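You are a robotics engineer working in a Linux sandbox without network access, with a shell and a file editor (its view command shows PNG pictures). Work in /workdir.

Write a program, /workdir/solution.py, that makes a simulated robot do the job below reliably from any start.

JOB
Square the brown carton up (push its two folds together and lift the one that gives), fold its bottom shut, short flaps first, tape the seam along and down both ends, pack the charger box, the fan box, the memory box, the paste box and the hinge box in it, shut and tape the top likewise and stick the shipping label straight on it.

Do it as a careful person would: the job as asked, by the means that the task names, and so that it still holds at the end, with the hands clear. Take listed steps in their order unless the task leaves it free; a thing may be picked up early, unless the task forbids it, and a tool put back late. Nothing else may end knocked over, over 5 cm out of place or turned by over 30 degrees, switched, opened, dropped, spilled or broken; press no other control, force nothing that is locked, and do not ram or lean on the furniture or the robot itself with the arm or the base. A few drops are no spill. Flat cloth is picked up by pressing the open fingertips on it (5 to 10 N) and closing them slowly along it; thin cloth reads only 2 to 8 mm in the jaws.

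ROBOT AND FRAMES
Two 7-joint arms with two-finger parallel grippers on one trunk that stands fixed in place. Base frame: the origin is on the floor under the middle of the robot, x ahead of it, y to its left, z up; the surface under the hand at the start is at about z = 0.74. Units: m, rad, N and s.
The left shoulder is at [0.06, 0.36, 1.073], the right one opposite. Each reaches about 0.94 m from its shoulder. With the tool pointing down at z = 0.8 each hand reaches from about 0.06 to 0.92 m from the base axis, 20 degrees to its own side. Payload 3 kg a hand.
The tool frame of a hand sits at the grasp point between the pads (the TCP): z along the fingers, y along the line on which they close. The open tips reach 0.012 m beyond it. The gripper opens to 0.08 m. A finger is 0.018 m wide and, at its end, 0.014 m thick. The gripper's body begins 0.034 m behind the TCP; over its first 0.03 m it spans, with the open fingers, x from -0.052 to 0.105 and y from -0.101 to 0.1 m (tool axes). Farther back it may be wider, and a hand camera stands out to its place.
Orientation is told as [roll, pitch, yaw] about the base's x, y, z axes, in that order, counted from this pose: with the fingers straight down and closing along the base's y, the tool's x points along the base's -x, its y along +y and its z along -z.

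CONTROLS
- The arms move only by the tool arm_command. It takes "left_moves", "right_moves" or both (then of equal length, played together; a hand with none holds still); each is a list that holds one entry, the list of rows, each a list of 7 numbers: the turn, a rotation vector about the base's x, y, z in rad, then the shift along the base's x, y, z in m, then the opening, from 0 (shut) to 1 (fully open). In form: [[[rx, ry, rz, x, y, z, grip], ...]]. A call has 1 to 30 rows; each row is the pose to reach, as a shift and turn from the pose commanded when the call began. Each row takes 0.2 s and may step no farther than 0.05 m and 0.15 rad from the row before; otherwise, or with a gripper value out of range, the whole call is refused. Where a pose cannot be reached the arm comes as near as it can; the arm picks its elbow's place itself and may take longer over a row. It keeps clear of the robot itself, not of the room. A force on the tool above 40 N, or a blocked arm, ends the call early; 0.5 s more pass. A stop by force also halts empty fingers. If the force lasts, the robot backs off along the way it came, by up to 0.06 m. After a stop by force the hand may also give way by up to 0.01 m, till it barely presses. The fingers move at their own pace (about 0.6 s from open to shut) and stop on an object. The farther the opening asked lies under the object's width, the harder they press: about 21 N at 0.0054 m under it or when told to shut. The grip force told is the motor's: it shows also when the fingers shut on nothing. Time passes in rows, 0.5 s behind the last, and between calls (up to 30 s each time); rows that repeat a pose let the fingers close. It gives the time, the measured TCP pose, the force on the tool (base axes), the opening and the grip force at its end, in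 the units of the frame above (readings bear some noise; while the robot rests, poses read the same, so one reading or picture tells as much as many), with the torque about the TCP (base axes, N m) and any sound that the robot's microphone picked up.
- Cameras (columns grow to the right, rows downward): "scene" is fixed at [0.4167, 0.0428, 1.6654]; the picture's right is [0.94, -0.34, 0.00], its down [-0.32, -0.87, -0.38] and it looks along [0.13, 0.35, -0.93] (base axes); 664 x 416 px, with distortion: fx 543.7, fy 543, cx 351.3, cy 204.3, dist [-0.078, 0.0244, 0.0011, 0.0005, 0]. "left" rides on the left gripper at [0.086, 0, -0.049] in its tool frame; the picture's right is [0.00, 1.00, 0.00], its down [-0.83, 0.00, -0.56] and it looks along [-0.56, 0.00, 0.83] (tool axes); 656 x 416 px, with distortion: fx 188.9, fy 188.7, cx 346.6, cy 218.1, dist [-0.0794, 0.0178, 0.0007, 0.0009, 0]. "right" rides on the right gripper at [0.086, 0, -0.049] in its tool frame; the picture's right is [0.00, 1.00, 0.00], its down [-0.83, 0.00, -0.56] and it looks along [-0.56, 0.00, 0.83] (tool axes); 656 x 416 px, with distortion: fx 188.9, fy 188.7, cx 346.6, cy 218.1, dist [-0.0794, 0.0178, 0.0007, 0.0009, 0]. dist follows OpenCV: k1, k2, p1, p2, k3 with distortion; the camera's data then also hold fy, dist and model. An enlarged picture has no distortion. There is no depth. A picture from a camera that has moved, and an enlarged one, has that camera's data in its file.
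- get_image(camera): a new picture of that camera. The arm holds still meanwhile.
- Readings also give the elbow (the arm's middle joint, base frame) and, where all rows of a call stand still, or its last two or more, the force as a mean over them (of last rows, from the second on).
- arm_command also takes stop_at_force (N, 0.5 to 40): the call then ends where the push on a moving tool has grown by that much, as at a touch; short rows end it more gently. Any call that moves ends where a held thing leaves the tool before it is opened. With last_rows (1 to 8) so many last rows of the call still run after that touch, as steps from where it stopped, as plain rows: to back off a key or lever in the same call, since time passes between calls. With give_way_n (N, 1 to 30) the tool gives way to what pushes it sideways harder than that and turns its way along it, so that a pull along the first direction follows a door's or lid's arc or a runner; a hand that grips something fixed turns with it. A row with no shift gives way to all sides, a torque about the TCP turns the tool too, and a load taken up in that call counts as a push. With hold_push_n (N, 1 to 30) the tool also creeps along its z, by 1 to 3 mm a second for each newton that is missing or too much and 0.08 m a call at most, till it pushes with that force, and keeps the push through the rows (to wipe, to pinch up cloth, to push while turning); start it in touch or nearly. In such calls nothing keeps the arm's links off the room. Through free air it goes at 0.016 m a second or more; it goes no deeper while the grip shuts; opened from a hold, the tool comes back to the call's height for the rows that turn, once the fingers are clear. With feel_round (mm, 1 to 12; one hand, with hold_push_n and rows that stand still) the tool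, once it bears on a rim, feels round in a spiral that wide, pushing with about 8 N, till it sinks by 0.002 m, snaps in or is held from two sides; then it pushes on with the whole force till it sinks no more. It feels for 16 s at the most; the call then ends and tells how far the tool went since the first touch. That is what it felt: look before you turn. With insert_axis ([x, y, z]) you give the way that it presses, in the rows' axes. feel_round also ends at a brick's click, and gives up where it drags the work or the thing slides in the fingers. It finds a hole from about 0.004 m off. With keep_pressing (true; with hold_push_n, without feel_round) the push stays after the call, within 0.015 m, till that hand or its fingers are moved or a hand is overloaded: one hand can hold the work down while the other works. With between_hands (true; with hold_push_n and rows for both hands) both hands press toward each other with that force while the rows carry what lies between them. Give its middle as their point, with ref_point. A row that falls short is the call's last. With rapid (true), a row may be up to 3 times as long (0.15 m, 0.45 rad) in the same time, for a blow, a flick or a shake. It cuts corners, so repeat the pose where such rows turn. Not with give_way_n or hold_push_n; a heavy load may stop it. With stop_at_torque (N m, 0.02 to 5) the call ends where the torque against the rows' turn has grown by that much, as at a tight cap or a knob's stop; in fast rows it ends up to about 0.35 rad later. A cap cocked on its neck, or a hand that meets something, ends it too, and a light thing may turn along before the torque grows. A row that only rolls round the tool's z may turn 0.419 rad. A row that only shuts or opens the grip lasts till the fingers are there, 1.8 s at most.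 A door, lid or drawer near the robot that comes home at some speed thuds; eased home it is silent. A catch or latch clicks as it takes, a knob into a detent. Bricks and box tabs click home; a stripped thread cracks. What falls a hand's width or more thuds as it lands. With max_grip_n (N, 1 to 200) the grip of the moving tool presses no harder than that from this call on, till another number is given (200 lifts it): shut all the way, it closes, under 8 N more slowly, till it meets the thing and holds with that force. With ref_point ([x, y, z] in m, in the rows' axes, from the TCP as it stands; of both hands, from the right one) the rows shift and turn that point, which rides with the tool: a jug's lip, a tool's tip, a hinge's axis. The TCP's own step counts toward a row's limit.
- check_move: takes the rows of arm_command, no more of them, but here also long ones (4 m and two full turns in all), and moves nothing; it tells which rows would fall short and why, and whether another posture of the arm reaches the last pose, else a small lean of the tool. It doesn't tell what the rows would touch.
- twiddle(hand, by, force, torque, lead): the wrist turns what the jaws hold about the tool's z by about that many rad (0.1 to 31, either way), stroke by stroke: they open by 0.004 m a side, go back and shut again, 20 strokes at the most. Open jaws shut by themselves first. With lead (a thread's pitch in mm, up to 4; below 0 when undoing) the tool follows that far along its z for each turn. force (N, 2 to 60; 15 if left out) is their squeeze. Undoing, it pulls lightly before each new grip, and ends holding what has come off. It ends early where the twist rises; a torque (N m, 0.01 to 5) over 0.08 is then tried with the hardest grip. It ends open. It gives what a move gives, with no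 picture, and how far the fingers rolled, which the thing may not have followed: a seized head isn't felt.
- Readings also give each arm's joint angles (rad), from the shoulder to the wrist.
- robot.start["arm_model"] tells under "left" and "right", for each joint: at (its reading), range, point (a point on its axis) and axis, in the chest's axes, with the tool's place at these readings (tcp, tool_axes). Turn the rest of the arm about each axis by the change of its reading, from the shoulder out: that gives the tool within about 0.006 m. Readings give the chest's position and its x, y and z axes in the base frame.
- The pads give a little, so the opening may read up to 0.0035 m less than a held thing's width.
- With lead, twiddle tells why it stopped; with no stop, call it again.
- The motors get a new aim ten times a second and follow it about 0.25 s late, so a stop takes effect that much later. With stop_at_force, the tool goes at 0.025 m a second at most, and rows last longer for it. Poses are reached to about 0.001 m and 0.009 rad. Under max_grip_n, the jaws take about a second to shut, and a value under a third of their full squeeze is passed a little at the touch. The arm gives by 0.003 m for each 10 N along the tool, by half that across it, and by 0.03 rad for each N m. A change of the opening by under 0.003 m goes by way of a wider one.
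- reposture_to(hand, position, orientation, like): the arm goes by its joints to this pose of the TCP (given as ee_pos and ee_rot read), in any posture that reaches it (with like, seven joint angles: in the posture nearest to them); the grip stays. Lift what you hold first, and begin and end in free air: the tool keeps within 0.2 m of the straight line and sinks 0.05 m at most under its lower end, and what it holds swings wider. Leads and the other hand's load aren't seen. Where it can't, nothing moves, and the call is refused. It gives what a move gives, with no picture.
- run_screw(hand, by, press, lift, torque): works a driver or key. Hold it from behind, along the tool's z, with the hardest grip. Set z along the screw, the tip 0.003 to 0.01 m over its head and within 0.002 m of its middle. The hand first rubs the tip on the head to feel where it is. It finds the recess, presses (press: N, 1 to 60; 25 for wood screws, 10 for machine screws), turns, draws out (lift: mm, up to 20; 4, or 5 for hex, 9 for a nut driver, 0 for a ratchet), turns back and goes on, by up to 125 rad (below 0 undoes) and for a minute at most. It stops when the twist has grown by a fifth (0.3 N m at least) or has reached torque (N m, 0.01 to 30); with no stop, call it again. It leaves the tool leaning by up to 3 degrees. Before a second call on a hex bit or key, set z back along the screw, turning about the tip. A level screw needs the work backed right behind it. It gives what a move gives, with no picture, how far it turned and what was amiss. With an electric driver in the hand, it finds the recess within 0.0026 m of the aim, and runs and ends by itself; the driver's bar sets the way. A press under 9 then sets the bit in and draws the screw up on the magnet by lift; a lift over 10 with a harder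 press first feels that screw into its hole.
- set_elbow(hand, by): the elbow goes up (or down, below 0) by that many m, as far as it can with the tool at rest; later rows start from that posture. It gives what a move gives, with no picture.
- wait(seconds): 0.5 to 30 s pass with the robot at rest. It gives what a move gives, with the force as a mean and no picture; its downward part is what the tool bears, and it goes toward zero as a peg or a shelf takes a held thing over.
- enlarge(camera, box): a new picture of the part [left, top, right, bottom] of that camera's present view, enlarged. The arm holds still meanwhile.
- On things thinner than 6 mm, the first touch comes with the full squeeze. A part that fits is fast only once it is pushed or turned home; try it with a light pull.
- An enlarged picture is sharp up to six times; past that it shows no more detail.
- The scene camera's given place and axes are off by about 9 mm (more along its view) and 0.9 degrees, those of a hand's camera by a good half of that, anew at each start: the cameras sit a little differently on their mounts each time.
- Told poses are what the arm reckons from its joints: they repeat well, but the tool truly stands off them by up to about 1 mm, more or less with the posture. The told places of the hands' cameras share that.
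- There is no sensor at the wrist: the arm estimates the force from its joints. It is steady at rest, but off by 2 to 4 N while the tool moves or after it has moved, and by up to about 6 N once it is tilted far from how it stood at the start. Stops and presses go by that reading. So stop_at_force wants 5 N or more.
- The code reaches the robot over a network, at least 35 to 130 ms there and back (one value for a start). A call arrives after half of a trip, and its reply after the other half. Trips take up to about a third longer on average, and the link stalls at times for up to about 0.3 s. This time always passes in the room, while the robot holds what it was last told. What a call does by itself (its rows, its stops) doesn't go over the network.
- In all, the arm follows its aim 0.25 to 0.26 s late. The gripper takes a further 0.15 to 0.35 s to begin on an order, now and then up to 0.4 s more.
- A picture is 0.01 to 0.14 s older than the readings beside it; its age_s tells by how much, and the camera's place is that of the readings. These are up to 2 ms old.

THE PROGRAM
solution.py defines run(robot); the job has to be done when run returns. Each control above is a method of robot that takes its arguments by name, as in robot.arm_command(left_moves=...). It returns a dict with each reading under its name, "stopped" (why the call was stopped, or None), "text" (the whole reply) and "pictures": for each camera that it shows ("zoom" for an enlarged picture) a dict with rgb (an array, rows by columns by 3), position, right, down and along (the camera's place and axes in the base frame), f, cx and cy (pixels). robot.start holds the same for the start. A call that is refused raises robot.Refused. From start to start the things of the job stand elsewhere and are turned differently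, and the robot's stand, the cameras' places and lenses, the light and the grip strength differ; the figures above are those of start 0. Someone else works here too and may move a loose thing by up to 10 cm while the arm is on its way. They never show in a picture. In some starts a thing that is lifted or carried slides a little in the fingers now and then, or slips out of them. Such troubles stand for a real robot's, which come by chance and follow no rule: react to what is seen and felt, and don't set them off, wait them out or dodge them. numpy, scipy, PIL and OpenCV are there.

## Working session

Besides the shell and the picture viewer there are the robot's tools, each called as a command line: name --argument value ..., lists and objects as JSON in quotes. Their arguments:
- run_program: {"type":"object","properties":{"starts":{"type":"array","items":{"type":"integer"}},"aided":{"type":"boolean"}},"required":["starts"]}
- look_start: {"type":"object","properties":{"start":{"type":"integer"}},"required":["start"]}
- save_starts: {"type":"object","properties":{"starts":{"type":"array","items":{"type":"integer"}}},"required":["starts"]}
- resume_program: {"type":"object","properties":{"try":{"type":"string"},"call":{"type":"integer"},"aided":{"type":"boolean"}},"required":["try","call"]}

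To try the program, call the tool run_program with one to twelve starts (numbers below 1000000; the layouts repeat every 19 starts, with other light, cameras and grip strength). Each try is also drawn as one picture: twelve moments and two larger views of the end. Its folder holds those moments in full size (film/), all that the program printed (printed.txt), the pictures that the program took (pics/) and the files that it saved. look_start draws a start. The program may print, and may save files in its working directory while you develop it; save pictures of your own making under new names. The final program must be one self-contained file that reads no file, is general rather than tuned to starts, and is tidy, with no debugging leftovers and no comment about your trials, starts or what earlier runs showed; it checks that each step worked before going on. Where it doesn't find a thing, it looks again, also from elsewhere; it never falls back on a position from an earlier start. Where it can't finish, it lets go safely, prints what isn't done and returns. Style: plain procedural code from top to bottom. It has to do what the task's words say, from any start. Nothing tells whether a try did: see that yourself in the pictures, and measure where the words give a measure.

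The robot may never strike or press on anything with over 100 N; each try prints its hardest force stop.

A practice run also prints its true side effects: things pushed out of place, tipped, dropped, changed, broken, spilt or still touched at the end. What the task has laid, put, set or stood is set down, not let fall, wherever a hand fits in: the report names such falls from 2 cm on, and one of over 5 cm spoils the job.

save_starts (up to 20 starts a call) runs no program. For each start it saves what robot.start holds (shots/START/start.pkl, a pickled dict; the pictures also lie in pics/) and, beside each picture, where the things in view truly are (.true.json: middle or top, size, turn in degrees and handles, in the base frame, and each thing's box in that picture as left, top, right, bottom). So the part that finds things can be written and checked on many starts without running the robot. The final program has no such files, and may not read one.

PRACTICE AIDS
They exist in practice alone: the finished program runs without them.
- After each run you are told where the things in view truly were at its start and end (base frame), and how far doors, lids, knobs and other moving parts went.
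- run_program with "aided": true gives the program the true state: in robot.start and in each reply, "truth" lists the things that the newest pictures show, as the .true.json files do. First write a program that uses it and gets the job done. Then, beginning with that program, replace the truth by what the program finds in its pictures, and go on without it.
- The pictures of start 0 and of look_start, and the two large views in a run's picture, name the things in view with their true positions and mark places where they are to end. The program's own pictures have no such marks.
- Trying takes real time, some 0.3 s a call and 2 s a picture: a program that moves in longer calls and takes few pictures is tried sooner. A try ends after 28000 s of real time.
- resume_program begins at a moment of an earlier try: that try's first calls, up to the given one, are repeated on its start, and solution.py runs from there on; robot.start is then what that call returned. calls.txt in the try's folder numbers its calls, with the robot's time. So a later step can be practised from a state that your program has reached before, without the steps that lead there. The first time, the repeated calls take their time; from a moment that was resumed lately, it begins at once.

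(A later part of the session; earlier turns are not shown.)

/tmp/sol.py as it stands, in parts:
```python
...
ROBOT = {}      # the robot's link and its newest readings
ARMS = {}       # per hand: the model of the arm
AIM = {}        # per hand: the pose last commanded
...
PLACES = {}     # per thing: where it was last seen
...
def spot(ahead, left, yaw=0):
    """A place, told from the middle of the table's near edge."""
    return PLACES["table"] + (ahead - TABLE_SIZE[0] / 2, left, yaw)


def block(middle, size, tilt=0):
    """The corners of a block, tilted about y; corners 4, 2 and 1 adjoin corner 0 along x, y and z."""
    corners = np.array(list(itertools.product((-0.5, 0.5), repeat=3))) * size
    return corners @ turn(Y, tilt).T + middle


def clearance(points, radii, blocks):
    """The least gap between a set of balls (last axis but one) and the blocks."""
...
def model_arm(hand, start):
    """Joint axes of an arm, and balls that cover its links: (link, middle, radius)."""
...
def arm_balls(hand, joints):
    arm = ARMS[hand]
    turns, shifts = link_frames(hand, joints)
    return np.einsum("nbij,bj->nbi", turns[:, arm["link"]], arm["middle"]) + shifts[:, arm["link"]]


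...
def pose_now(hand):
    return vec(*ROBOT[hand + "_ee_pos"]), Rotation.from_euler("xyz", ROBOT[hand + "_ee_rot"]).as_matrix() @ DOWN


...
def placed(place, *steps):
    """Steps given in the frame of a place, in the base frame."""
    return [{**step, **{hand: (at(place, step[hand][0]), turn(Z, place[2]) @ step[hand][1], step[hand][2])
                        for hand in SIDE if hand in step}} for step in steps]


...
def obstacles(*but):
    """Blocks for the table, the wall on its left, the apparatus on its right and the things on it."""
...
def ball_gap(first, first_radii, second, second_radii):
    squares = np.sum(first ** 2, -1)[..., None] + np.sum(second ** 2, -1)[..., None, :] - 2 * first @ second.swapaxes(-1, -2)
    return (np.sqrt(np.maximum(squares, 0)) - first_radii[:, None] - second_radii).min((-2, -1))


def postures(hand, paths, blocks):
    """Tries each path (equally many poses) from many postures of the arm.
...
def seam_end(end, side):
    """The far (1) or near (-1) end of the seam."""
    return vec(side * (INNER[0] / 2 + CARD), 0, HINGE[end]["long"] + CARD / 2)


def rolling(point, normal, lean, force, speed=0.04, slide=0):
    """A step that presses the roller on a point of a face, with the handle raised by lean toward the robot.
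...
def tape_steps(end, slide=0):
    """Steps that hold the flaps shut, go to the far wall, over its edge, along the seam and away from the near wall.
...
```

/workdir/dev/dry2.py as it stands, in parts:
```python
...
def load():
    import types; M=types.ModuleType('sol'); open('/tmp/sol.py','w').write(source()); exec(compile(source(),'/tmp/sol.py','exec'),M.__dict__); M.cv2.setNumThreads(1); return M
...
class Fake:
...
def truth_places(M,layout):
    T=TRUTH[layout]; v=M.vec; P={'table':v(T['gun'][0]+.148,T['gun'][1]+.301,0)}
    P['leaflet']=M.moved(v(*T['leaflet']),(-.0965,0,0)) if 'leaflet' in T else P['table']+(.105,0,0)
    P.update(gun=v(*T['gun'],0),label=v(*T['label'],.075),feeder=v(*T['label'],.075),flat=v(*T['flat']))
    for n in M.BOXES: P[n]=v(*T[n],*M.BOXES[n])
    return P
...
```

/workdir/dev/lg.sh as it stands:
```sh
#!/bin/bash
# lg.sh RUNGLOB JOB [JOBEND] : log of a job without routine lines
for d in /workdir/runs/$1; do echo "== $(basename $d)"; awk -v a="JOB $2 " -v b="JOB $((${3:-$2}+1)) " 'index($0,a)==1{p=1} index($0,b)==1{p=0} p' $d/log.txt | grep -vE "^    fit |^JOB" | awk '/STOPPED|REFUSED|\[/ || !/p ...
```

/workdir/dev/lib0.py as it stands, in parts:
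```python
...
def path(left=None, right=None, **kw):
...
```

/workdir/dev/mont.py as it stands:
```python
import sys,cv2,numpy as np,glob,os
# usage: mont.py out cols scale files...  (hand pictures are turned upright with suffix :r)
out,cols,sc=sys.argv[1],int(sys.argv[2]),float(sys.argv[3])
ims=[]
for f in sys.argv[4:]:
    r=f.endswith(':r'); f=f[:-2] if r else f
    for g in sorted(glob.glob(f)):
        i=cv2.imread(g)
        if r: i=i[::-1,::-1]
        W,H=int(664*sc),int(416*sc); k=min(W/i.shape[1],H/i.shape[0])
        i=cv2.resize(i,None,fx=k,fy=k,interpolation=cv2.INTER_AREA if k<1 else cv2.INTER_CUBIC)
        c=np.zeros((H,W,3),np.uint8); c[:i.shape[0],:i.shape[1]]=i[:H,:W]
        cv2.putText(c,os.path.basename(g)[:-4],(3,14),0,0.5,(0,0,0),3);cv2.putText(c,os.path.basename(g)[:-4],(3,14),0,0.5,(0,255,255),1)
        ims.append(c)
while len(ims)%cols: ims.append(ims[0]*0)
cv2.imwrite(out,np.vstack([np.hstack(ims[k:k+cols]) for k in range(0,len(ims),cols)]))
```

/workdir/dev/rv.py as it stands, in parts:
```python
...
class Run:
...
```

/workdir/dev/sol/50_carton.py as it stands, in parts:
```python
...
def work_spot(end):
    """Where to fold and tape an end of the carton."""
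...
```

```bash
cd /workdir && W=170 dev/lg.sh 050_start21 3 | sed -n '1,48p'; echo; W=170 dev/lg.sh 050_start20 3 | sed -n '8,36p'
```

```text
== 050_start21
    locate True bottom (0.4723,0.1044,16.1,2.9,92.4,92.2,60.9,59.9) ERR(-2,-2) 1.1 bbf=53 bw=91 fbf=53 ftf=0 lbf=88 lw=89 rbf=93 rw=89 
    locate True gun (0.5500,-0.1596,10.3,0.0) ERR(-2,1) 0.3 (old)  
#82 t242 rp tape_shut:8 l q(0.5,-0.4,0.0,2.5,0.0,1.0,-2.4) dq0.01
#84 t246 rp take_gun:2<tape_shut:9 r q(0.4,-0.3,-0.0,2.6,-0.1,0.5,0.3) dq0.00
#86 t249 mv take_gun:3 |r e(0,0,-1) F(-1,0,2) o47.7
#88 t251 mv take_gun:7 |r F(-1,0,2) o47.7
#89 t253 mv take_gun:8 |r F(-1,0,2) o47.7
#90 t254 mv take_gun:9 |r F(-2,-3,5) o22.1
#91 t257 mv take_gun:12 |r e(-1,0,0) F(0,0,-4) o22.1
#92 t260 rp tape_shut:13 r q(1.0,-0.3,-0.6,2.6,-0.4,0.6,0.5) dq0.06
#94 t267 mv run_tape:4 |l e(0,-1,4) F(-2,0,11) o42.9 |r F(0,-2,-2) o21.9
#95 t268 mv run_tape:4 |l e(0,-1,4) F(-1,0,11) o43.0 |r e(0,0,1) F(0,-2,-2) o22.1
#96 t270 mv stick_on_wall:6 |r F(1,-2,-2) o22.1 [heard: rip]
#97 t273 mv stick_on_wall:6 |r F(1,-1,-3) o22.1 [heard: rip]
#98 t275 mv run_tape:6 |r F(0,-1,-2) o22.1
#99 t277 mv feel_slide:5 |r e(0,-1,6) F(0,-2,9) o22.1 [heard: rip]
#100 t279 mv run_tape:11 |r e(0,0,5) F(1,-1,7) o22.1 [heard: rip]
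#101 t286 mv run_tape:11 |l F(1,-1,-3) o43.7 |r e(0,1,3) F(1,-1,5) o22.1 [heard: rip, rip, rip]
#102 t292 mv run_tape:11 |l e(1,0,0) F(2,0,-1) o59.7 |r e(0,0,1) F(-2,-1,3) o22.4 [heard: rip, rip]
#103 t296 mv run_tape:11 |l e(0,0,4) F(1,0,8) o59.7 |r e(0,0,-1) F(0,-2,-2) o22.1
#104 t297 mv stick_on_wall:6 |r e(0,0,-1) F(-1,-1,-2) o22.6
#105 t299 mv stick_on_wall:6 |r e(-1,0,0) F(0,-1,-2) o22.7
#106 t300 mv stick_on_wall:6 |r F(0,-1,-2) o23.0
#107 t302 mv stick_on_wall:6 |r F(0,-1,-2) o23.7
#108 t304 mv stick_on_wall:6 |r e(0,-1,0) F(-1,-1,-2) o23.7
#109 t305 mv stick_on_wall:6 |r F(-1,-1,-3) o23.7
#110 t307 mv stick_on_wall:6 |r F(-1,-1,-2) o23.7
#111 t308 mv stick_on_wall:6 |r F(-1,-1,-3) o23.8
#112 t312 mv tape_shut:18 |l F(2,-2,0) o59.7 |r F(0,-2,-2) o23.5 [heard: snap]
#113 t316 mv tape_shut:21 |r F(-2,0,-3) o22.1
#115 t319 mv lay_gun:5 |r F(-2,-1,-3) o22.1
#116 t323 mv lay_gun:6 |r e(0,0,19) F(-1,0,-2) o22.1 STOPPED stopped in row 13 (right hand): the force on the tool changed by as much as was asked; the commanded pose now
#117 t324 mv lay_gun:7 |r F(-2,0,1) o48.0
#118 t327 mv lay_gun:9 |r e(0,0,-1) F(-1,0,0) o48.0
TROUBLE require<stick_on_wall<run_tape the tape does not take on an end wall
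#122 t329 wait let_go:2 |l F(1,-1,-2) o59.7 |r e(0,0,-1) F(-1,-1,1) o48.0
#123 t331 mv let_go:8 |l F(1,-1,-2) o75.7
#124 t332 mv let_go:9 |l e(0,0,-1) F(0,1,-2) o75.7
#125 t333 mv let_go:8 |r F(-2,-1,1) o64.0
#126 t335 mv let_go:9 |r e(0,0,1) F(-2,0,1) o64.0
    locate True bottom (0.4723,0.1048,16.5,2.7,84.3,92.2,86.3,83.0) ERR(-2,-2) 1.5 bbf=90 bw=91 fbf=90 ftf=1 lbf=90 lw=89 rbf=93 rw=89 
    locate True gun (0.5525,-0.1586,10.0,0.0) ERR(-2,1) 0.0  
#132 t344 rp tape_shut:8 l q(0.5,-0.4,-0.0,2.5,0.0,1.0,-2.3) dq0.03
#134 t348 rp take_gun:2<tape_shut:9 r q(0.4,-0.2,0.0,2.6,-0.1,0.5,0.3) dq0.03
#136 t351 mv take_gun:3 |r F(-2,0,2) o48.0
#138 t353 mv take_gun:7 |r F(-1,-1,2) o48.0
#139 t355 mv take_gun:8 |r F(-1,0,2) o48.0

#89 t247 mv take_gun:8 |r e(0,1,0) F(-1,-1,1) o47.7
#90 t249 mv take_gun:9 |r F(-1,0,0) o21.8
#91 t252 mv take_gun:12 |r e(0,-1,-1) F(1,1,-4) o21.8
#92 t254 rp tape_shut:13 r q(0.9,-0.3,-0.5,2.6,-0.4,0.5,0.5) dq0.07
#94 t261 mv run_tape:4 |l e(0,-2,5) F(-1,0,14) o43.3 |r e(1,0,1) F(0,0,-5) o21.8
#95 t263 mv run_tape:4 |l e(0,-2,5) F(-1,0,14) o43.3 |r F(-1,-1,-4) o21.8
#96 t264 mv stick_on_wall:6 |r F(0,1,-5) o21.8 [heard: rip]
#97 t266 mv stick_on_wall:6 |r F(0,-1,-6) o21.8 [heard: rip]
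#98 t269 mv run_tape:6 |r e(0,0,-1) F(-1,0,-6) o21.8
#99 t271 mv feel_slide:5 |r e(0,0,3) F(0,0,3) o21.8 [heard: rip]
#100 t273 mv run_tape:11 |r e(1,0,5) F(-1,3,6) o21.8 [heard: rip]
#101 t279 mv run_tape:11 |l e(0,0,-1) F(0,1,0) o44.0 |r e(1,0,4) F(2,0,3) o21.8 [heard: rip, rip, rip]
#102 t286 mv run_tape:11 |l F(2,1,-1) o59.9 |r e(0,0,3) F(-2,0,5) o21.8 [heard: rip, rip]
#103 t289 mv run_tape:11 |l e(0,-1,5) F(-1,-1,10) o59.9 |r F(-3,0,-4) o21.8
#104 t290 mv stick_on_wall:6 |r e(0,-1,0) F(-3,-1,-3) o21.8 [heard: rip]
#105 t293 mv stick_on_wall:6 |r F(-4,-2,-4) o21.8 [heard: rip]
#106 t295 mv run_tape:15 |r F(-2,2,-5) o21.8 [heard: snap]
#107 t297 mv tape_shut:18 |l F(0,0,1) o59.9 |r F(-3,1,-6) o21.8
#108 t300 mv tape_shut:21 |r e(0,0,-1) F(1,0,-5) o21.8
#110 t304 mv lay_gun:5 |r F(1,0,-4) o21.8
#111 t307 mv lay_gun:6 |r e(0,-1,19) F(0,0,-2) o21.8 STOPPED stopped in row 14 (right hand): the force on the tool changed by as much as was asked; the commanded pose now
#112 t308 mv lay_gun:7 |r e(0,1,0) F(-1,1,0) o47.7
#113 t311 mv lay_gun:9 |r e(-1,1,0) F(1,1,0) o47.7
    locate True bottom (0.4737,0.1020,13.9,0.6,76.0,82.3,82.4,83.1) ERR(1,0) -0.1 bbf=90 bw=90 fbf=90 ftf=1 lbf=90 lw=90 rbf=91 rw=90 
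    shows bottom 0.01 
    shows bottom 0.19 
    END 3 bbf=90 bw=90 fbf=90 ftf=1 lbf=90 lw=90 rbf=91 rw=90
```

```bash
cd /workdir && python3 - <<'E'
import pickle,glob
for d in sorted(glob.glob('runs/04[5-9]*')+glob.glob('runs/050*')):
    try: D=pickle.load(open(d+'/dev.pkl','rb'))
    except Exception: continue
    print(d[5:],[max(v['robot'][h+'_grasp_force'] for v in D['views']) for h in ('left','right')],end='; ')
E
echo; W=130 dev/lg.sh 050_start21 3 | grep -E "feel|run_tape|stick_on|take_gun:(9|12)" | sed -n '20,70p' | cut -c1-110; python3 dev/build.py resume=050_start21:3 last=3 peek=stick_on_wall,run_tape rows=30 size=.5
```

```text
045_start9 [0.1, 0.0]; 046_start11 [0.2, 34.4]; 047_start12 [28.3, 36.0]; 047_start17 [42.5, 33.7]; 047_start5 [25.1, 30.8]; 047_start9 [20.9, 16.9]; 048_start11 [0.2, 34.1]; 049_start11 [34.6, 34.3]; 050_start19 [20.7, 16.7]; 050_start20 [29.3, 22.8]; 050_start21 [17.7, 17.2]; 050_start23 [32.3, 25.1]; 050_start24 [31.1, 38.6]; 050_start25 [25.9, 32.7]; 050_start26 [20.1, 20.1]; 050_start27 [34.8, 26.9]; 
#111 t308 mv stick_on_wall:6 |r F(-1,-1,-3) o23.8
TROUBLE require<stick_on_wall<run_tape the tape does not take on an end wall
#140 t357 mv take_gun:9 |r F(-1,1,2) o22.1
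#141 t360 mv take_gun:12 |r e(-1,0,0) F(-2,0,-4) o22.1
#144 t370 mv run_tape:4 |l e(0,-1,4) F(2,1,10) o43.7 |r e(0,0,1) F(-1,-1,-3) o22.1
#145 t371 mv run_tape:4 |l e(0,-1,4) F(1,2,10) o43.7 |r F(-1,-2,-2) o22.1
#146 t374 mv run_tape:6 |r F(1,-2,-3) o22.1
#147 t376 mv feel_slide:5 |r e(0,0,4) F(1,-1,8) o22.1 [heard: rip]
#148 t378 mv run_tape:11 |r e(0,0,5) F(2,-2,7) o22.1 [heard: rip]
#149 t385 mv run_tape:11 |l F(1,2,0) o43.7 |r e(1,0,3) F(1,-1,5) o22.2 [heard: rip, rip, rip]
#150 t392 mv run_tape:11 |l F(2,0,-1) o59.7 |r e(0,-1,1) F(-1,-1,3) o22.6 [heard: rip, rip]
#151 t394 mv run_tape:11 |l e(0,0,4) F(0,-1,7) o59.8 |r F(-1,-1,-2) o22.1
#152 t396 mv stick_on_wall:6 |r F(-1,-2,-2) o22.4
#153 t398 mv stick_on_wall:6 |r F(0,-2,-2) o22.7
#154 t399 mv stick_on_wall:6 |r F(-1,-1,-2) o23.2
#155 t400 mv stick_on_wall:6 |r F(0,-1,-3) o23.7
#156 t403 mv stick_on_wall:6 |r F(-1,-2,-3) o23.7
#157 t404 mv stick_on_wall:6 |r F(-1,-2,-2) o23.7
#158 t406 mv stick_on_wall:6 |r e(-1,0,0) F(-1,-1,-1) o23.7
#159 t407 mv stick_on_wall:6 |r e(1,0,0) F(0,-2,-2) o23.7
TROUBLE require<stick_on_wall<run_tape the tape does not take on an end wall
#188 t456 mv take_gun:9 |r F(-2,0,1) o22.1
#189 t459 mv take_gun:12 |r e(0,1,0) F(-2,0,-4) o22.1
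#192 t469 mv run_tape:4 |l e(0,-1,4) F(1,1,8) o43.5 |r e(0,0,1) F(0,-2,-2) o22.1
#193 t470 mv run_tape:4 |l e(0,-1,4) F(1,2,8) o43.5 |r e(0,0,-1) F(-1,0,-3) o22.1
#194 t473 mv run_tape:6 |r F(1,-1,-3) o22.1
#195 t475 mv feel_slide:5 |r e(0,0,5) F(0,0,8) o22.1 [heard: rip]
#196 t477 mv run_tape:11 |r e(1,0,5) F(1,-1,7) o22.1 [heard: rip]
#197 t483 mv run_tape:11 |l F(-1,0,-2) o43.7 |r e(1,0,3) F(0,-1,6) o22.1 [heard: rip, rip, rip]
#198 t490 mv run_tape:11 |l F(1,0,-1) o59.7 |r e(0,0,1) F(-1,-1,4) o22.4 [heard: rip, rip]
#199 t493 mv run_tape:11 |l e(1,-1,4) F(0,0,8) o59.8 |r e(0,-1,0) F(-1,-1,-2) o22.1
#200 t495 mv stick_on_wall:6 |r F(-1,-2,-2) o22.4
#201 t496 mv stick_on_wall:6 |r e(0,0,-1) F(-1,-2,-2) o22.7
#202 t498 mv stick_on_wall:6 |r F(0,-2,-3) o23.0 [heard: rip]
#203 t500 mv stick_on_wall:6 |r e(0,0,-1) F(0,0,-1) o23.0
#204 t501 mv stick_on_wall:6 |r e(-1,0,0) F(0,0,-2) o23.0
#205 t503 mv stick_on_wall:6 |r e(0,0,-1) F(-1,-1,-2) o23.2
#206 t504 mv stick_on_wall:6 |r F(-1,-1,-1) o23.7
#207 t507 mv run_tape:15 |r e(0,0,1) F(-2,-1,-3) o22.7 [heard: snap]
resume /workdir/runs/050_start21 call 76 t 232.5 ['75 232.5 s arm_command', '76 232.6 s get_image', '77 234.6 s reposture_to']
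1724 lines
```

```bash
cd /workdir && cat > /tmp/x.py <<'E'
def succeeds(title, job, *arguments):
    try: job(*arguments); return True
    except Trouble as t: print(t); return False
E
python3 dev/build.py resume=050_start21:3 last=3 peek=stick_on_wall,run_tape,feel_slide,take_gun rows=14 size=.5 extra=/tmp/x.py; W=130 dev/lg.sh 050_start19 3 | grep -E "feel|run_tape|stick_on|take_gun:(9|12)|locate" | cut -c1-120
```

```text
resume /workdir/runs/050_start21 call 76 t 232.5 ['75 232.5 s arm_command', '76 232.6 s get_image', '77 234.6 s reposture_to']
1727 lines
    locate True bottom (0.4587,0.1309,13.7,0.3,81.4,81.9,54.0,54.2) ERR(0,-1) 0.7 bbf=53 btf=1 bw=90 fbf=53 lbf=88 lw=90
    locate True gun (0.5512,-0.0609,10.1,0.0) ERR(-1,0) 0.1 (old)  
#90 t252 mv take_gun:9 |r F(0,0,0) o22.1
#91 t255 mv take_gun:12 |r F(0,1,-4) o22.1
#94 t264 mv run_tape:4 |l e(0,-2,5) F(1,0,13) o42.7 |r F(-1,-1,-3) o22.1
#95 t265 mv run_tape:4 |l e(0,-2,5) F(2,1,13) o42.9 |r e(0,0,1) F(-1,0,-2) o22.1
#96 t267 mv stick_on_wall:6 |r e(0,-1,0) F(1,0,-4) o22.1 [heard: rip]
#97 t269 mv stick_on_wall:6 |r F(2,0,-2) o22.1 [heard: rip]
#98 t272 mv run_tape:6 |r F(1,-1,-3) o22.1
#99 t274 mv feel_slide:5 |r e(0,0,5) F(0,0,7) o22.1 [heard: rip]
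#100 t276 mv run_tape:11 |r e(1,0,5) F(2,0,7) o22.1 [heard: rip]
#101 t282 mv run_tape:11 |l e(0,1,0) F(-2,0,3) o44.0 |r e(1,0,3) F(0,-1,5) o22.1 [heard: rip, rip, rip]
#102 t289 mv run_tape:11 |l e(0,0,1) F(-2,1,3) o60.0 |r e(0,0,2) F(0,0,4) o22.4 [heard: rip, rip]
#103 t292 mv run_tape:11 |l e(0,-1,4) F(-3,0,10) o60.2 |r e(0,-1,0) F(0,-1,-2) o22.1
#104 t294 mv stick_on_wall:6 |r F(-1,-1,-3) o22.2 [heard: rip]
#105 t296 mv stick_on_wall:6 |r F(0,0,-3) o22.2 [heard: rip]
#106 t298 mv run_tape:15 |r e(-1,0,0) F(0,0,-3) o22.2 [heard: snap]
    locate True bottom (0.4587,0.1320,13.8,0.4,81.7,82.9,79.8,77.7) ERR(0,0) 0.8 bbf=90 btf=1 bw=90 fbf=90 lbf=90 lw=90 
```

resume_program --try "050_start21" --call 76 --aided true

```text
start 21: the program ran to its end; ended at 344 s after 81 calls; force stops 0; side effects: none; picture: runs/051_start21/film.png
truly, at the start (base frame, m): charger box middle [0.722, 0.459, 0.755], turned 0.0 degrees; brown carton inside top [0.498, 0.205, 0.818], turned -106.0 degrees; fan box middle [0.756, 0.161, 0.751], turned -39.0 degrees; memory box middle [0.677, 0.375, 0.749], turned 98.0 degrees; paste box middle [0.766, 0.035, 0.752], turned -91.0 degrees; hinge box middle [0.678, -0.002, 0.752], turned -13.0 degrees; shipping label middle [0.487, 0.436, 0.815], turned -115.0 degrees; red tape gun middle [0.552, -0.161, 0.769], turned 10.0 degrees; brown carton back wall middle [0.494, 0.05, 0.751], turned to 178.0 degrees (shut 90.0, open 0.0); brown carton back top flap middle [0.574, 0.026, 0.751], turned to 0.0 degrees (shut 90.0, open 0.0); brown carton right bottom flap middle [0.407, 0.039, 0.744], turned to -0.0 degrees (shut 90.0, open 0.0); brown carton back bottom flap middle [0.413, 0.074, 0.751], turned to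 0.0 degrees (shut 90.0, open 0.0); label feeder middle [0.51, 0.424, 0.777], turned -115.0 degrees; brown carton left bottom flap middle [0.47, 0.25, 0.748], turned to 0.0 degrees (shut 90.0, open 0.0); brown carton front bottom flap middle [0.456, 0.217, 0.742], turned to 0.0 degrees (shut 90.0, open 0.0); red plug middle [0.578, -0.311, 0.745], turned -90.0 degrees
truly, at the end (base frame, m): brown carton middle [0.454, 0.181, 0.861], turned -165.0 degrees; charger box middle [0.722, 0.459, 0.755], turned 0.0 degrees; brown carton inside top [0.474, 0.107, 0.901], turned -165.0 degrees; fan box middle [0.756, 0.161, 0.751], turned -39.0 degrees; memory box middle [0.677, 0.375, 0.749], turned 98.0 degrees; paste box middle [0.766, 0.035, 0.752], turned -91.0 degrees; hinge box middle [0.678, -0.002, 0.752], turned -13.0 degrees; shipping label middle [0.487, 0.436, 0.815], turned -115.0 degrees; brown carton front bottom flap middle [0.464, 0.144, 0.907], turned to 90.3 degrees (shut 90.0, open 0.0); brown carton back bottom flap middle [0.482, 0.069, 0.907], turned to 90.2 degrees (shut 90.0, open 0.0); brown carton left bottom flap middle [0.544, 0.126, 0.903], turned to 90.0 degrees (shut 90.0, open 0.0); brown carton back wall middle [0.492, 0.032, 0.861], turned to 90.9 degrees (shut 90.0, open 0.0); brown carton right bottom flap middle [0.402, 0.086, 0.901], turned to 93.1 degrees (shut 90.0, open 0.0); brown carton left wall middle [0.581, 0.136, 0.861], turned to 89.1 degrees (shut 90.0, open 0.0); brown carton right wall middle [0.365, 0.077, 0.861], turned to 89.1 degrees (shut 90.0, open 0.0); brown carton front top flap middle [0.454, 0.18, 0.778], turned to 1.2 degrees (shut 90.0, open 0.0)
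truly, parts that move: brown carton back wall turns from 90 (shut) to 0 (open) degrees: 178 at the start, 45 to 178 on the way, 90.9 at the end; brown carton back top flap turns from 90 (shut) to 0 (open) degrees: 0 at the start, 0 to 1.9 on the way, 0.9 at the end; brown carton right bottom flap turns from 90 (shut) to 0 (open) degrees: -0 at the start, -0 to 153.3 on the way, 93.1 at the end; brown carton back bottom flap turns from 90 (shut) to 0 (open) degrees: 0 at the start, -0.4 to 90.4 on the way, 90.2 at the end; brown carton left bottom flap turns from 90 (shut) to 0 (open) degrees: 0 at the start, 0 to 141.8 on the way, 90 at the end; brown carton front bottom flap turns from 90 (shut) to 0 (open) degrees: 0 at the start, -0.1 to 90.3 on the way, 90.3 at the end; brown carton left wall turns from 90 (shut) to 0 (open) degrees: 2 at the start, 2 to 135 on the way, 89.1 at the end; brown carton left top flap turns from 90 (shut) to 0 (open) degrees: 0 at the start, 0 to 0.3 on the way, 0.3 at the end
```

```bash
cd /workdir && W=190 dev/lg.sh 051_start21 3 | grep -E "feel|run_tape|stick_on|take_gun:(9|12)|peek" | sed -e 's/bbf.*//' -e 's/|l [^|]*|/|/' | cut -c1-150; python3 - <<'E'
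import sys; sys.path.insert(0,'dev')
from rv import *
R=Run('051*'); print([(n,os.path.basename(v['file'])) for n,v in R.V.items()])
E
```

```text
       peek inside(474,106,901) -165.0 
       peek inside(474,106,901) -165.0 
       peek inside(474,106,901) -165.0 
#93 t255 mv take_gun:9 |r F(-1,-1,2) o22.1 T(0.2,-0.1,0.0) g22
       peek inside(474,106,901) -165.0 gun in tool (-38,17,17) h(50,0,-14) 
#95 t258 mv take_gun:12 |r e(-1,0,0) F(-2,0,-4) o22.1 T(-0.1,0.1,0.0) g22
       peek inside(474,106,901) -165.0 gun in tool (-38,17,17) h(50,-1,-15) 
#99 t265 mv run_tape:4 |r F(-2,-1,-4) o22.1 T(-0.1,0.1,0.1) g22
       peek inside(474,106,901) -165.0 gun in tool (-38,17,17) h(51,0,-15) 
#101 t268 mv run_tape:4 |r F(0,-2,-4) o21.9 T(0.1,0.1,-0.4) g22
       peek inside(474,106,901) -165.0 gun in tool (-37,17,15) h(51,0,-17) 
#103 t270 mv run_tape:4 |r e(0,0,1) F(0,-2,-2) o22.1 T(-0.1,0.1,-0.4) g21
       peek inside(474,106,901) -165.0 gun in tool (-38,18,17) h(50,0,-15) 
#105 t272 mv stick_on_wall:6 |r F(2,-1,-3) o22.1 [heard: rip] T(0.1,-0.2,-0.3) g21
       peek inside(474,106,901) -165.0 gun in tool (-37,18,16) h(50,0,-15) 
#107 t275 mv stick_on_wall:6 |r F(1,0,-2) o22.1 [heard: rip] T(-0.0,-0.3,-0.5) g22
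       peek inside(474,106,901) -165.0 gun in tool (-38,19,16) h(50,0,-14) 
#109 t278 mv run_tape:6 |r F(0,-2,-2) o22.1 T(0.1,0.1,-0.4) g22
       peek inside(474,106,901) -165.0 gun in tool (-39,18,17) h(49,0,-15) 
#111 t280 mv feel_slide:5 |r e(0,0,6) F(1,-2,10) o22.1 [heard: rip] T(-0.1,0.1,-0.2) g21
       peek inside(474,106,901) -165.0 gun in tool (-38,18,16) h(49,0,-15) 
#113 t281 mv run_tape:11 |r e(0,0,4) F(1,-2,7) o22.1 [heard: rip] T(0.1,0.0,-0.2) g22
       peek inside(474,106,901) -165.0 gun in tool (-38,18,16) h(49,1,-14) 
#115 t285 mv run_tape:11 |r e(0,0,4) F(1,-1,7) o22.1 [heard: rip] T(-0.1,-0.2,-0.3) g22
       peek inside(473,107,901) -165.0 gun in tool (-38,18,17) h(49,1,-15) 
#117 t289 mv run_tape:11 |r e(1,0,4) F(0,0,7) o22.1 [heard: rip, rip] T(0.1,-0.7,-0.2) g22
       peek inside(473,107,901) -165.0 gun in tool (-39,18,17) h(49,0,-15) 
#119 t292 mv run_tape:11 |r e(0,0,1) F(0,-2,3) o22.6 [heard: rip, rip] T(-0.1,-0.5,-0.4) g22
       peek inside(473,107,901) -165.0 gun in tool (-38,19,17) h(50,-2,-13) 
#121 t296 mv run_tape:11 |r e(0,0,1) F(-1,-2,3) o22.4 T(-0.1,-0.4,-0.3) g22
       peek inside(473,107,901) -165.0 gun in tool (-38,19,17) h(49,-1,-14) 
#123 t299 mv run_tape:11 |r e(0,1,0) F(-1,-1,-2) o22.1 T(-0.2,0.4,-0.3) g22
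       peek inside(474,107,901) -165.0 gun in tool (-40,18,16) h(49,1,-13) 
#125 t301 mv run_tape:11 |r F(-1,-1,-2) o22.1 T(-0.2,0.2,-0.4) g22
       peek inside(474,107,901) -165.0 gun in tool (-39,17,17) h(49,0,-13) 
#127 t303 mv stick_on_wall:6 |r e(-1,-1,0) F(-1,-1,-2) o22.2 T(-0.3,0.3,-0.3) g22
       peek inside(474,107,901) -165.0 gun in tool (-40,17,17) h(49,1,-13) 
#129 t304 mv stick_on_wall:6 |r F(-1,-1,-2) o22.7 T(-0.2,0.3,-0.3) g22
       peek inside(474,106,901) -165.0 gun in tool (-40,16,16) h(50,2,-13) 
#131 t306 mv stick_on_wall:6 |r F(-1,-1,-2) o23.0 T(-0.3,0.3,-0.3) g22
       peek inside(474,106,901) -165.0 gun in tool (-40,15,16) h(50,3,-13) 
#133 t308 mv stick_on_wall:6 |r e(-1,0,0) F(0,-2,-2) o23.5 [heard: rip] T(-0.2,0.5,-0.3) g22
       peek inside(474,106,901) -165.0 gun in tool (-41,14,16) h(49,5,-12) 
#135 t310 mv stick_on_wall:6 |r e(-1,0,0) F(0,-1,-3) o23.5 T(-0.2,0.3,-0.2) g22
       peek inside(474,106,901) -165.0 gun in tool (-41,14,16) h(49,5,-12) 
#137 t312 mv stick_on_wall:6 |r e(-1,0,0) F(0,-2,-2) o23.5 T(-0.3,0.4,-0.2) g22
       peek inside(474,106,901) -165.0 gun in tool (-41,14,16) h(49,5,-12) 
#139 t313 mv stick_on_wall:6 |r e(0,0,1) F(-1,-1,-2) o23.5 T(-0.2,0.3,-0.3) g22
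       peek inside(474,106,901) -165.0 gun in tool (-42,13,16) h(48,4,-12) 
#141 t315 mv stick_on_wall:6 |r e(-1,-1,0) F(0,-2,-2) o23.7 T(-0.2,0.5,-0.3) g22
       peek inside(474,106,901) -165.0 gun in tool (-41,14,17) h(49,6,-12) 
#143 t317 mv run_tape:15 |r e(0,0,1) F(-1,-2,-2) o22.7 [heard: snap] T(-0.2,0.3,-0.5) g22
       peek inside(474,106,901) -165.0 gun in tool (-41,16,17) h(48,3,-13) 
[(80, '104_left.png'), (81, '105_right.png'), (87, '112_zoom.png'), (88, '113_right.png'), (90, '115_zoom.png'), (92, '117_zoom.png'), (94, '119_zoom.png'), (96, '121_zoom.png'), (100, '126_zoom.png'), (102, '128_zoom.png'), (104, '130_zoom.png'), (106, '132_zoom.png'), (108, '135_zoom.png'), (110, '137_zoom.png'), (112, '139_zoom.png'), (114, '141_zoom.png'), (116, '143_zoom.png'), (118, '145_zoom.png'), (120, '148_zoom.png'), (122, '150_zoom.png'), (124, '152_zoom.png'), (126, '154_zoom.png'), (128, '156_zoom.png'), (130, '158_zoom.png'), (132, '160_zoom.png'), (134, '163_zoom.png'), (136, '165_zoom.png'), (138, '167_zoom.png'), (140, '169_zoom.png'), (142, '171_zoom.png'), (144, '173_zoom.png'), (155, '186_left.png'), (156, '187_right.png'), (157, '188_scene.png')]
```

```bash
cd /workdir; python3 dev/mont.py v/a.png 3 0.8 runs/051_start21/pics/{148,152,154,156,163,171}_zoom.png
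```

```text
(no output)
```

View /workdir/v/a.png

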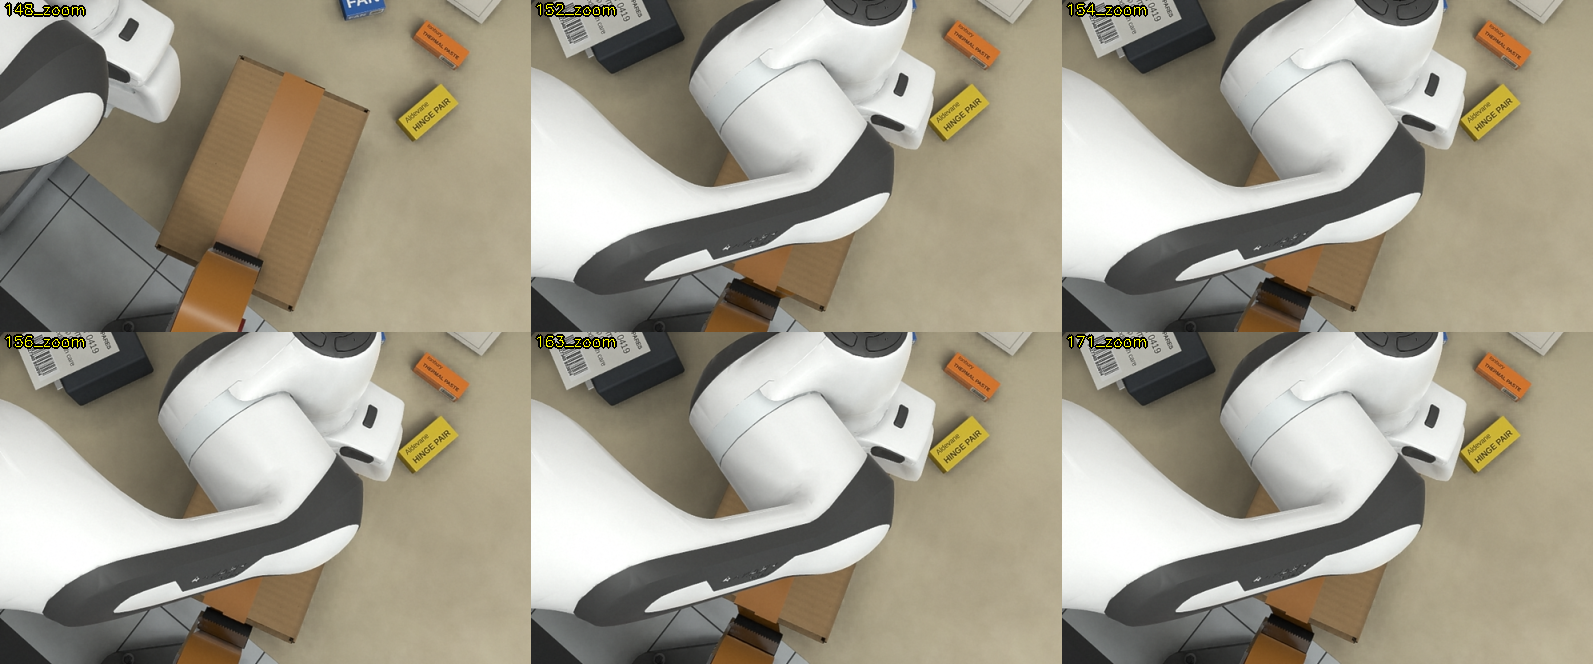

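```bash
cd /workdir && cat > /tmp/a.py <<'E'
import sys; sys.path.insert(0,'/workdir/dev')
from dry2 import *
def one(L):
    M=load(); R=Fake(M,L,False); M.ROBOT.update(R.start,link=R,sounds=''); X,Y,Z=M.X,M.Y,M.Z
    for h in M.SIDE: M.model_arm(h,R.start); M.AIM[h]=(*M.pose_now(h),1.)
    M.PLACES.update(truth_places(M,L)); del M.PLACES['flat']; o='%d'%L
    for end in ('bottom','top'):
        if end=='top':
            for n in M.BOXES: del M.PLACES[n]
        p=M.work_spot(end); st=[s for s in sum(M.tape_steps(end)[:3],[]) if 'right' in s]; n=len(st)
        st+=[M.rolling(M.seam_end(end,-1)-.043*Z,-X,lean,10) for lean in (28,22,16,10)]
        path=[s['right'] for s in M.placed(p,*st)]; (c,),(t,)=M.postures('right',[path[:n]],M.obstacles()); i=c.argmin(); (c,),(t,)=M.postures('right',[path],M.obstacles())
        q=t[i,n:]; a=M.ARMS['right']; m=np.minimum(q-a['range'][:,0],a['range'][:,1]-q); B=M.arm_balls('right',q)
        o+=' | %s q%s %s self %s tab %s'%((p-M.spot(0,0)),m.argmin(1)[-1]+1,m.min(1),(1000*M.ball_gap(B[:,a['link']>=5],a['radius'][a['link']>=5],B[0,a['link']==0],a['radius'][a['link']==0])).round()[[0,3]],(1000*M.clearance(B[:,a['link']>0],a['radius'][a['link']>0],[M.block((0,0,.7),(2,2,.08))])).round()[[0,3]])
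    return o
with Pool(2) as P: print('\n'.join(P.map(one,range(19),1)))
E
time python3 /tmp/a.py
```

```text
0 | [ 0.11 -0.1  12.  ] q5 [0.14 0.07 0.02 0.  ] self [118.  89.] tab [160.  94.] | [ 0.14 -0.06 12.  ] q5 [0.15 0.11 0.09 0.08] self [161. 134.] tab [86. 20.]
1 | [ 0.11 -0.02 12.  ] q5 [0.14 0.1  0.06 0.02] self [97. 66.] tab [160.  94.] | [ 0.14 -0.02 12.  ] q4 [0.2  0.18 0.17 0.18] self [109.  77.] tab [86. 20.]
2 | [ 0.11 -0.02 12.  ] q5 [0.14 0.1  0.06 0.02] self [98. 66.] tab [160.  94.] | [ 0.14 -0.02 12.  ] q4 [0.2  0.18 0.17 0.18] self [109.  78.] tab [86. 20.]
3 | [ 0.11 -0.02 12.  ] q4 [0.2  0.17 0.14 0.13] self [130.  94.] tab [160.  94.] | [ 0.14 -0.06 12.  ] q4 [0.2  0.18 0.18 0.19] self [123.  86.] tab [86. 20.]
4 | [ 0.11 -0.02 12.  ] q4 [0.2  0.17 0.14 0.13] self [130.  94.] tab [160.  94.] | [ 0.14 -0.06 12.  ] q4 [0.2  0.18 0.18 0.19] self [123.  86.] tab [86. 20.]
5 | [ 0.16 -0.02 18.  ] q5 [0.16 0.09 0.03 0.  ] self [105.  74.] tab [160.  94.] | [ 0.2  -0.06 18.  ] q4 [0.14 0.12 0.12 0.13] self [95. 61.] tab [86. 20.]
6 | [ 0.11 -0.02 12.  ] q5 [0.14 0.1  0.06 0.02] self [98. 66.] tab [160.  94.] | [ 0.14 -0.02 12.  ] q4 [0.2  0.18 0.17 0.18] self [109.  78.] tab [86. 20.]
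7 | [ 0.11 -0.02 12.  ] q5 [0.14 0.1  0.06 0.02] self [97. 66.] tab [160.  94.] | [ 0.14 -0.02 12.  ] q4 [0.19 0.18 0.17 0.18] self [109.  77.] tab [86. 20.]
8 | [ 0.11 -0.02 12.  ] q5 [0.14 0.1  0.06 0.02] self [98. 66.] tab [160.  94.] | [ 0.14 -0.02 12.  ] q4 [0.2  0.18 0.17 0.18] self [109.  77.] tab [86. 20.]
9 | [ 0.11 -0.02 18.  ] q4 [0.22 0.19 0.16 0.15] self [135. 100.] tab [160.  94.] | [ 0.14 -0.06 12.  ] q5 [0.22 0.18 0.16 0.16] self [120.  90.] tab [86. 20.]
10 | [ 0.11 -0.02 12.  ] q5 [0.14 0.1  0.06 0.02] self [98. 66.] tab [160.  94.] | [ 0.14 -0.02 12.  ] q4 [0.2  0.18 0.17 0.18] self [109.  78.] tab [86. 20.]
11 | [ 0.11 -0.02 12.  ] q5 [0.26 0.19 0.14 0.12] self [166. 134.] tab [160.  94.] | [ 0.14 -0.06 12.  ] q4 [0.32 0.3  0.29 0.29] self [154. 120.] tab [86. 20.]
12 | [ 0.11 -0.02 18.  ] q5 [0.16 0.09 0.04 0.01] self [107.  76.] tab [160.  94.] | [ 0.18 -0.06 12.  ] q5 [0.19 0.15 0.13 0.13] self [114.  85.] tab [86. 20.]
13 | [ 0.11 -0.02 12.  ] q5 [0.14 0.1  0.06 0.02] self [98. 66.] tab [160.  94.] | [ 0.14 -0.02 12.  ] q4 [0.2  0.18 0.17 0.18] self [109.  78.] tab [86. 20.]
14 | [ 0.11 -0.02 18.  ] q4 [0.22 0.19 0.16 0.15] self [135. 100.] tab [160.  94.] | [ 0.14 -0.06 12.  ] q5 [0.22 0.18 0.16 0.16] self [120.  90.] tab [86. 20.]
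15 | [ 0.11 -0.02 12.  ] q5 [0.14 0.1  0.06 0.02] self [98. 66.] tab [160.  94.] | [ 0.14 -0.02 12.  ] q4 [0.2  0.18 0.17 0.18] self [109.  77.] tab [86. 20.]
16 | [ 0.14 -0.02 18.  ] q5 [0.19 0.15 0.13 0.1 ] self [120.  87.] tab [160.  94.] | [ 0.18 -0.06 12.  ] q5 [0.19 0.15 0.13 0.13] self [114.  85.] tab [86. 20.]
17 | [ 0.11 -0.1   0.  ] q5 [0.16 0.09 0.03 0.01] self [118.  87.] tab [160.  94.] | [ 0.11 -0.06 12.  ] q4 [0.26 0.24 0.23 0.24] self [144. 106.] tab [86. 20.]
18 | [ 0.11 -0.02 12.  ] q5 [0.14 0.1  0.06 0.02] self [98. 66.] tab [160.  94.] | [ 0.14 -0.02 12.  ] q4 [0.2  0.18 0.17 0.18] self [109.  78.] tab [86. 20.]
real	7m0.531s
user	12m10.107s
sys	0m51.527s
```

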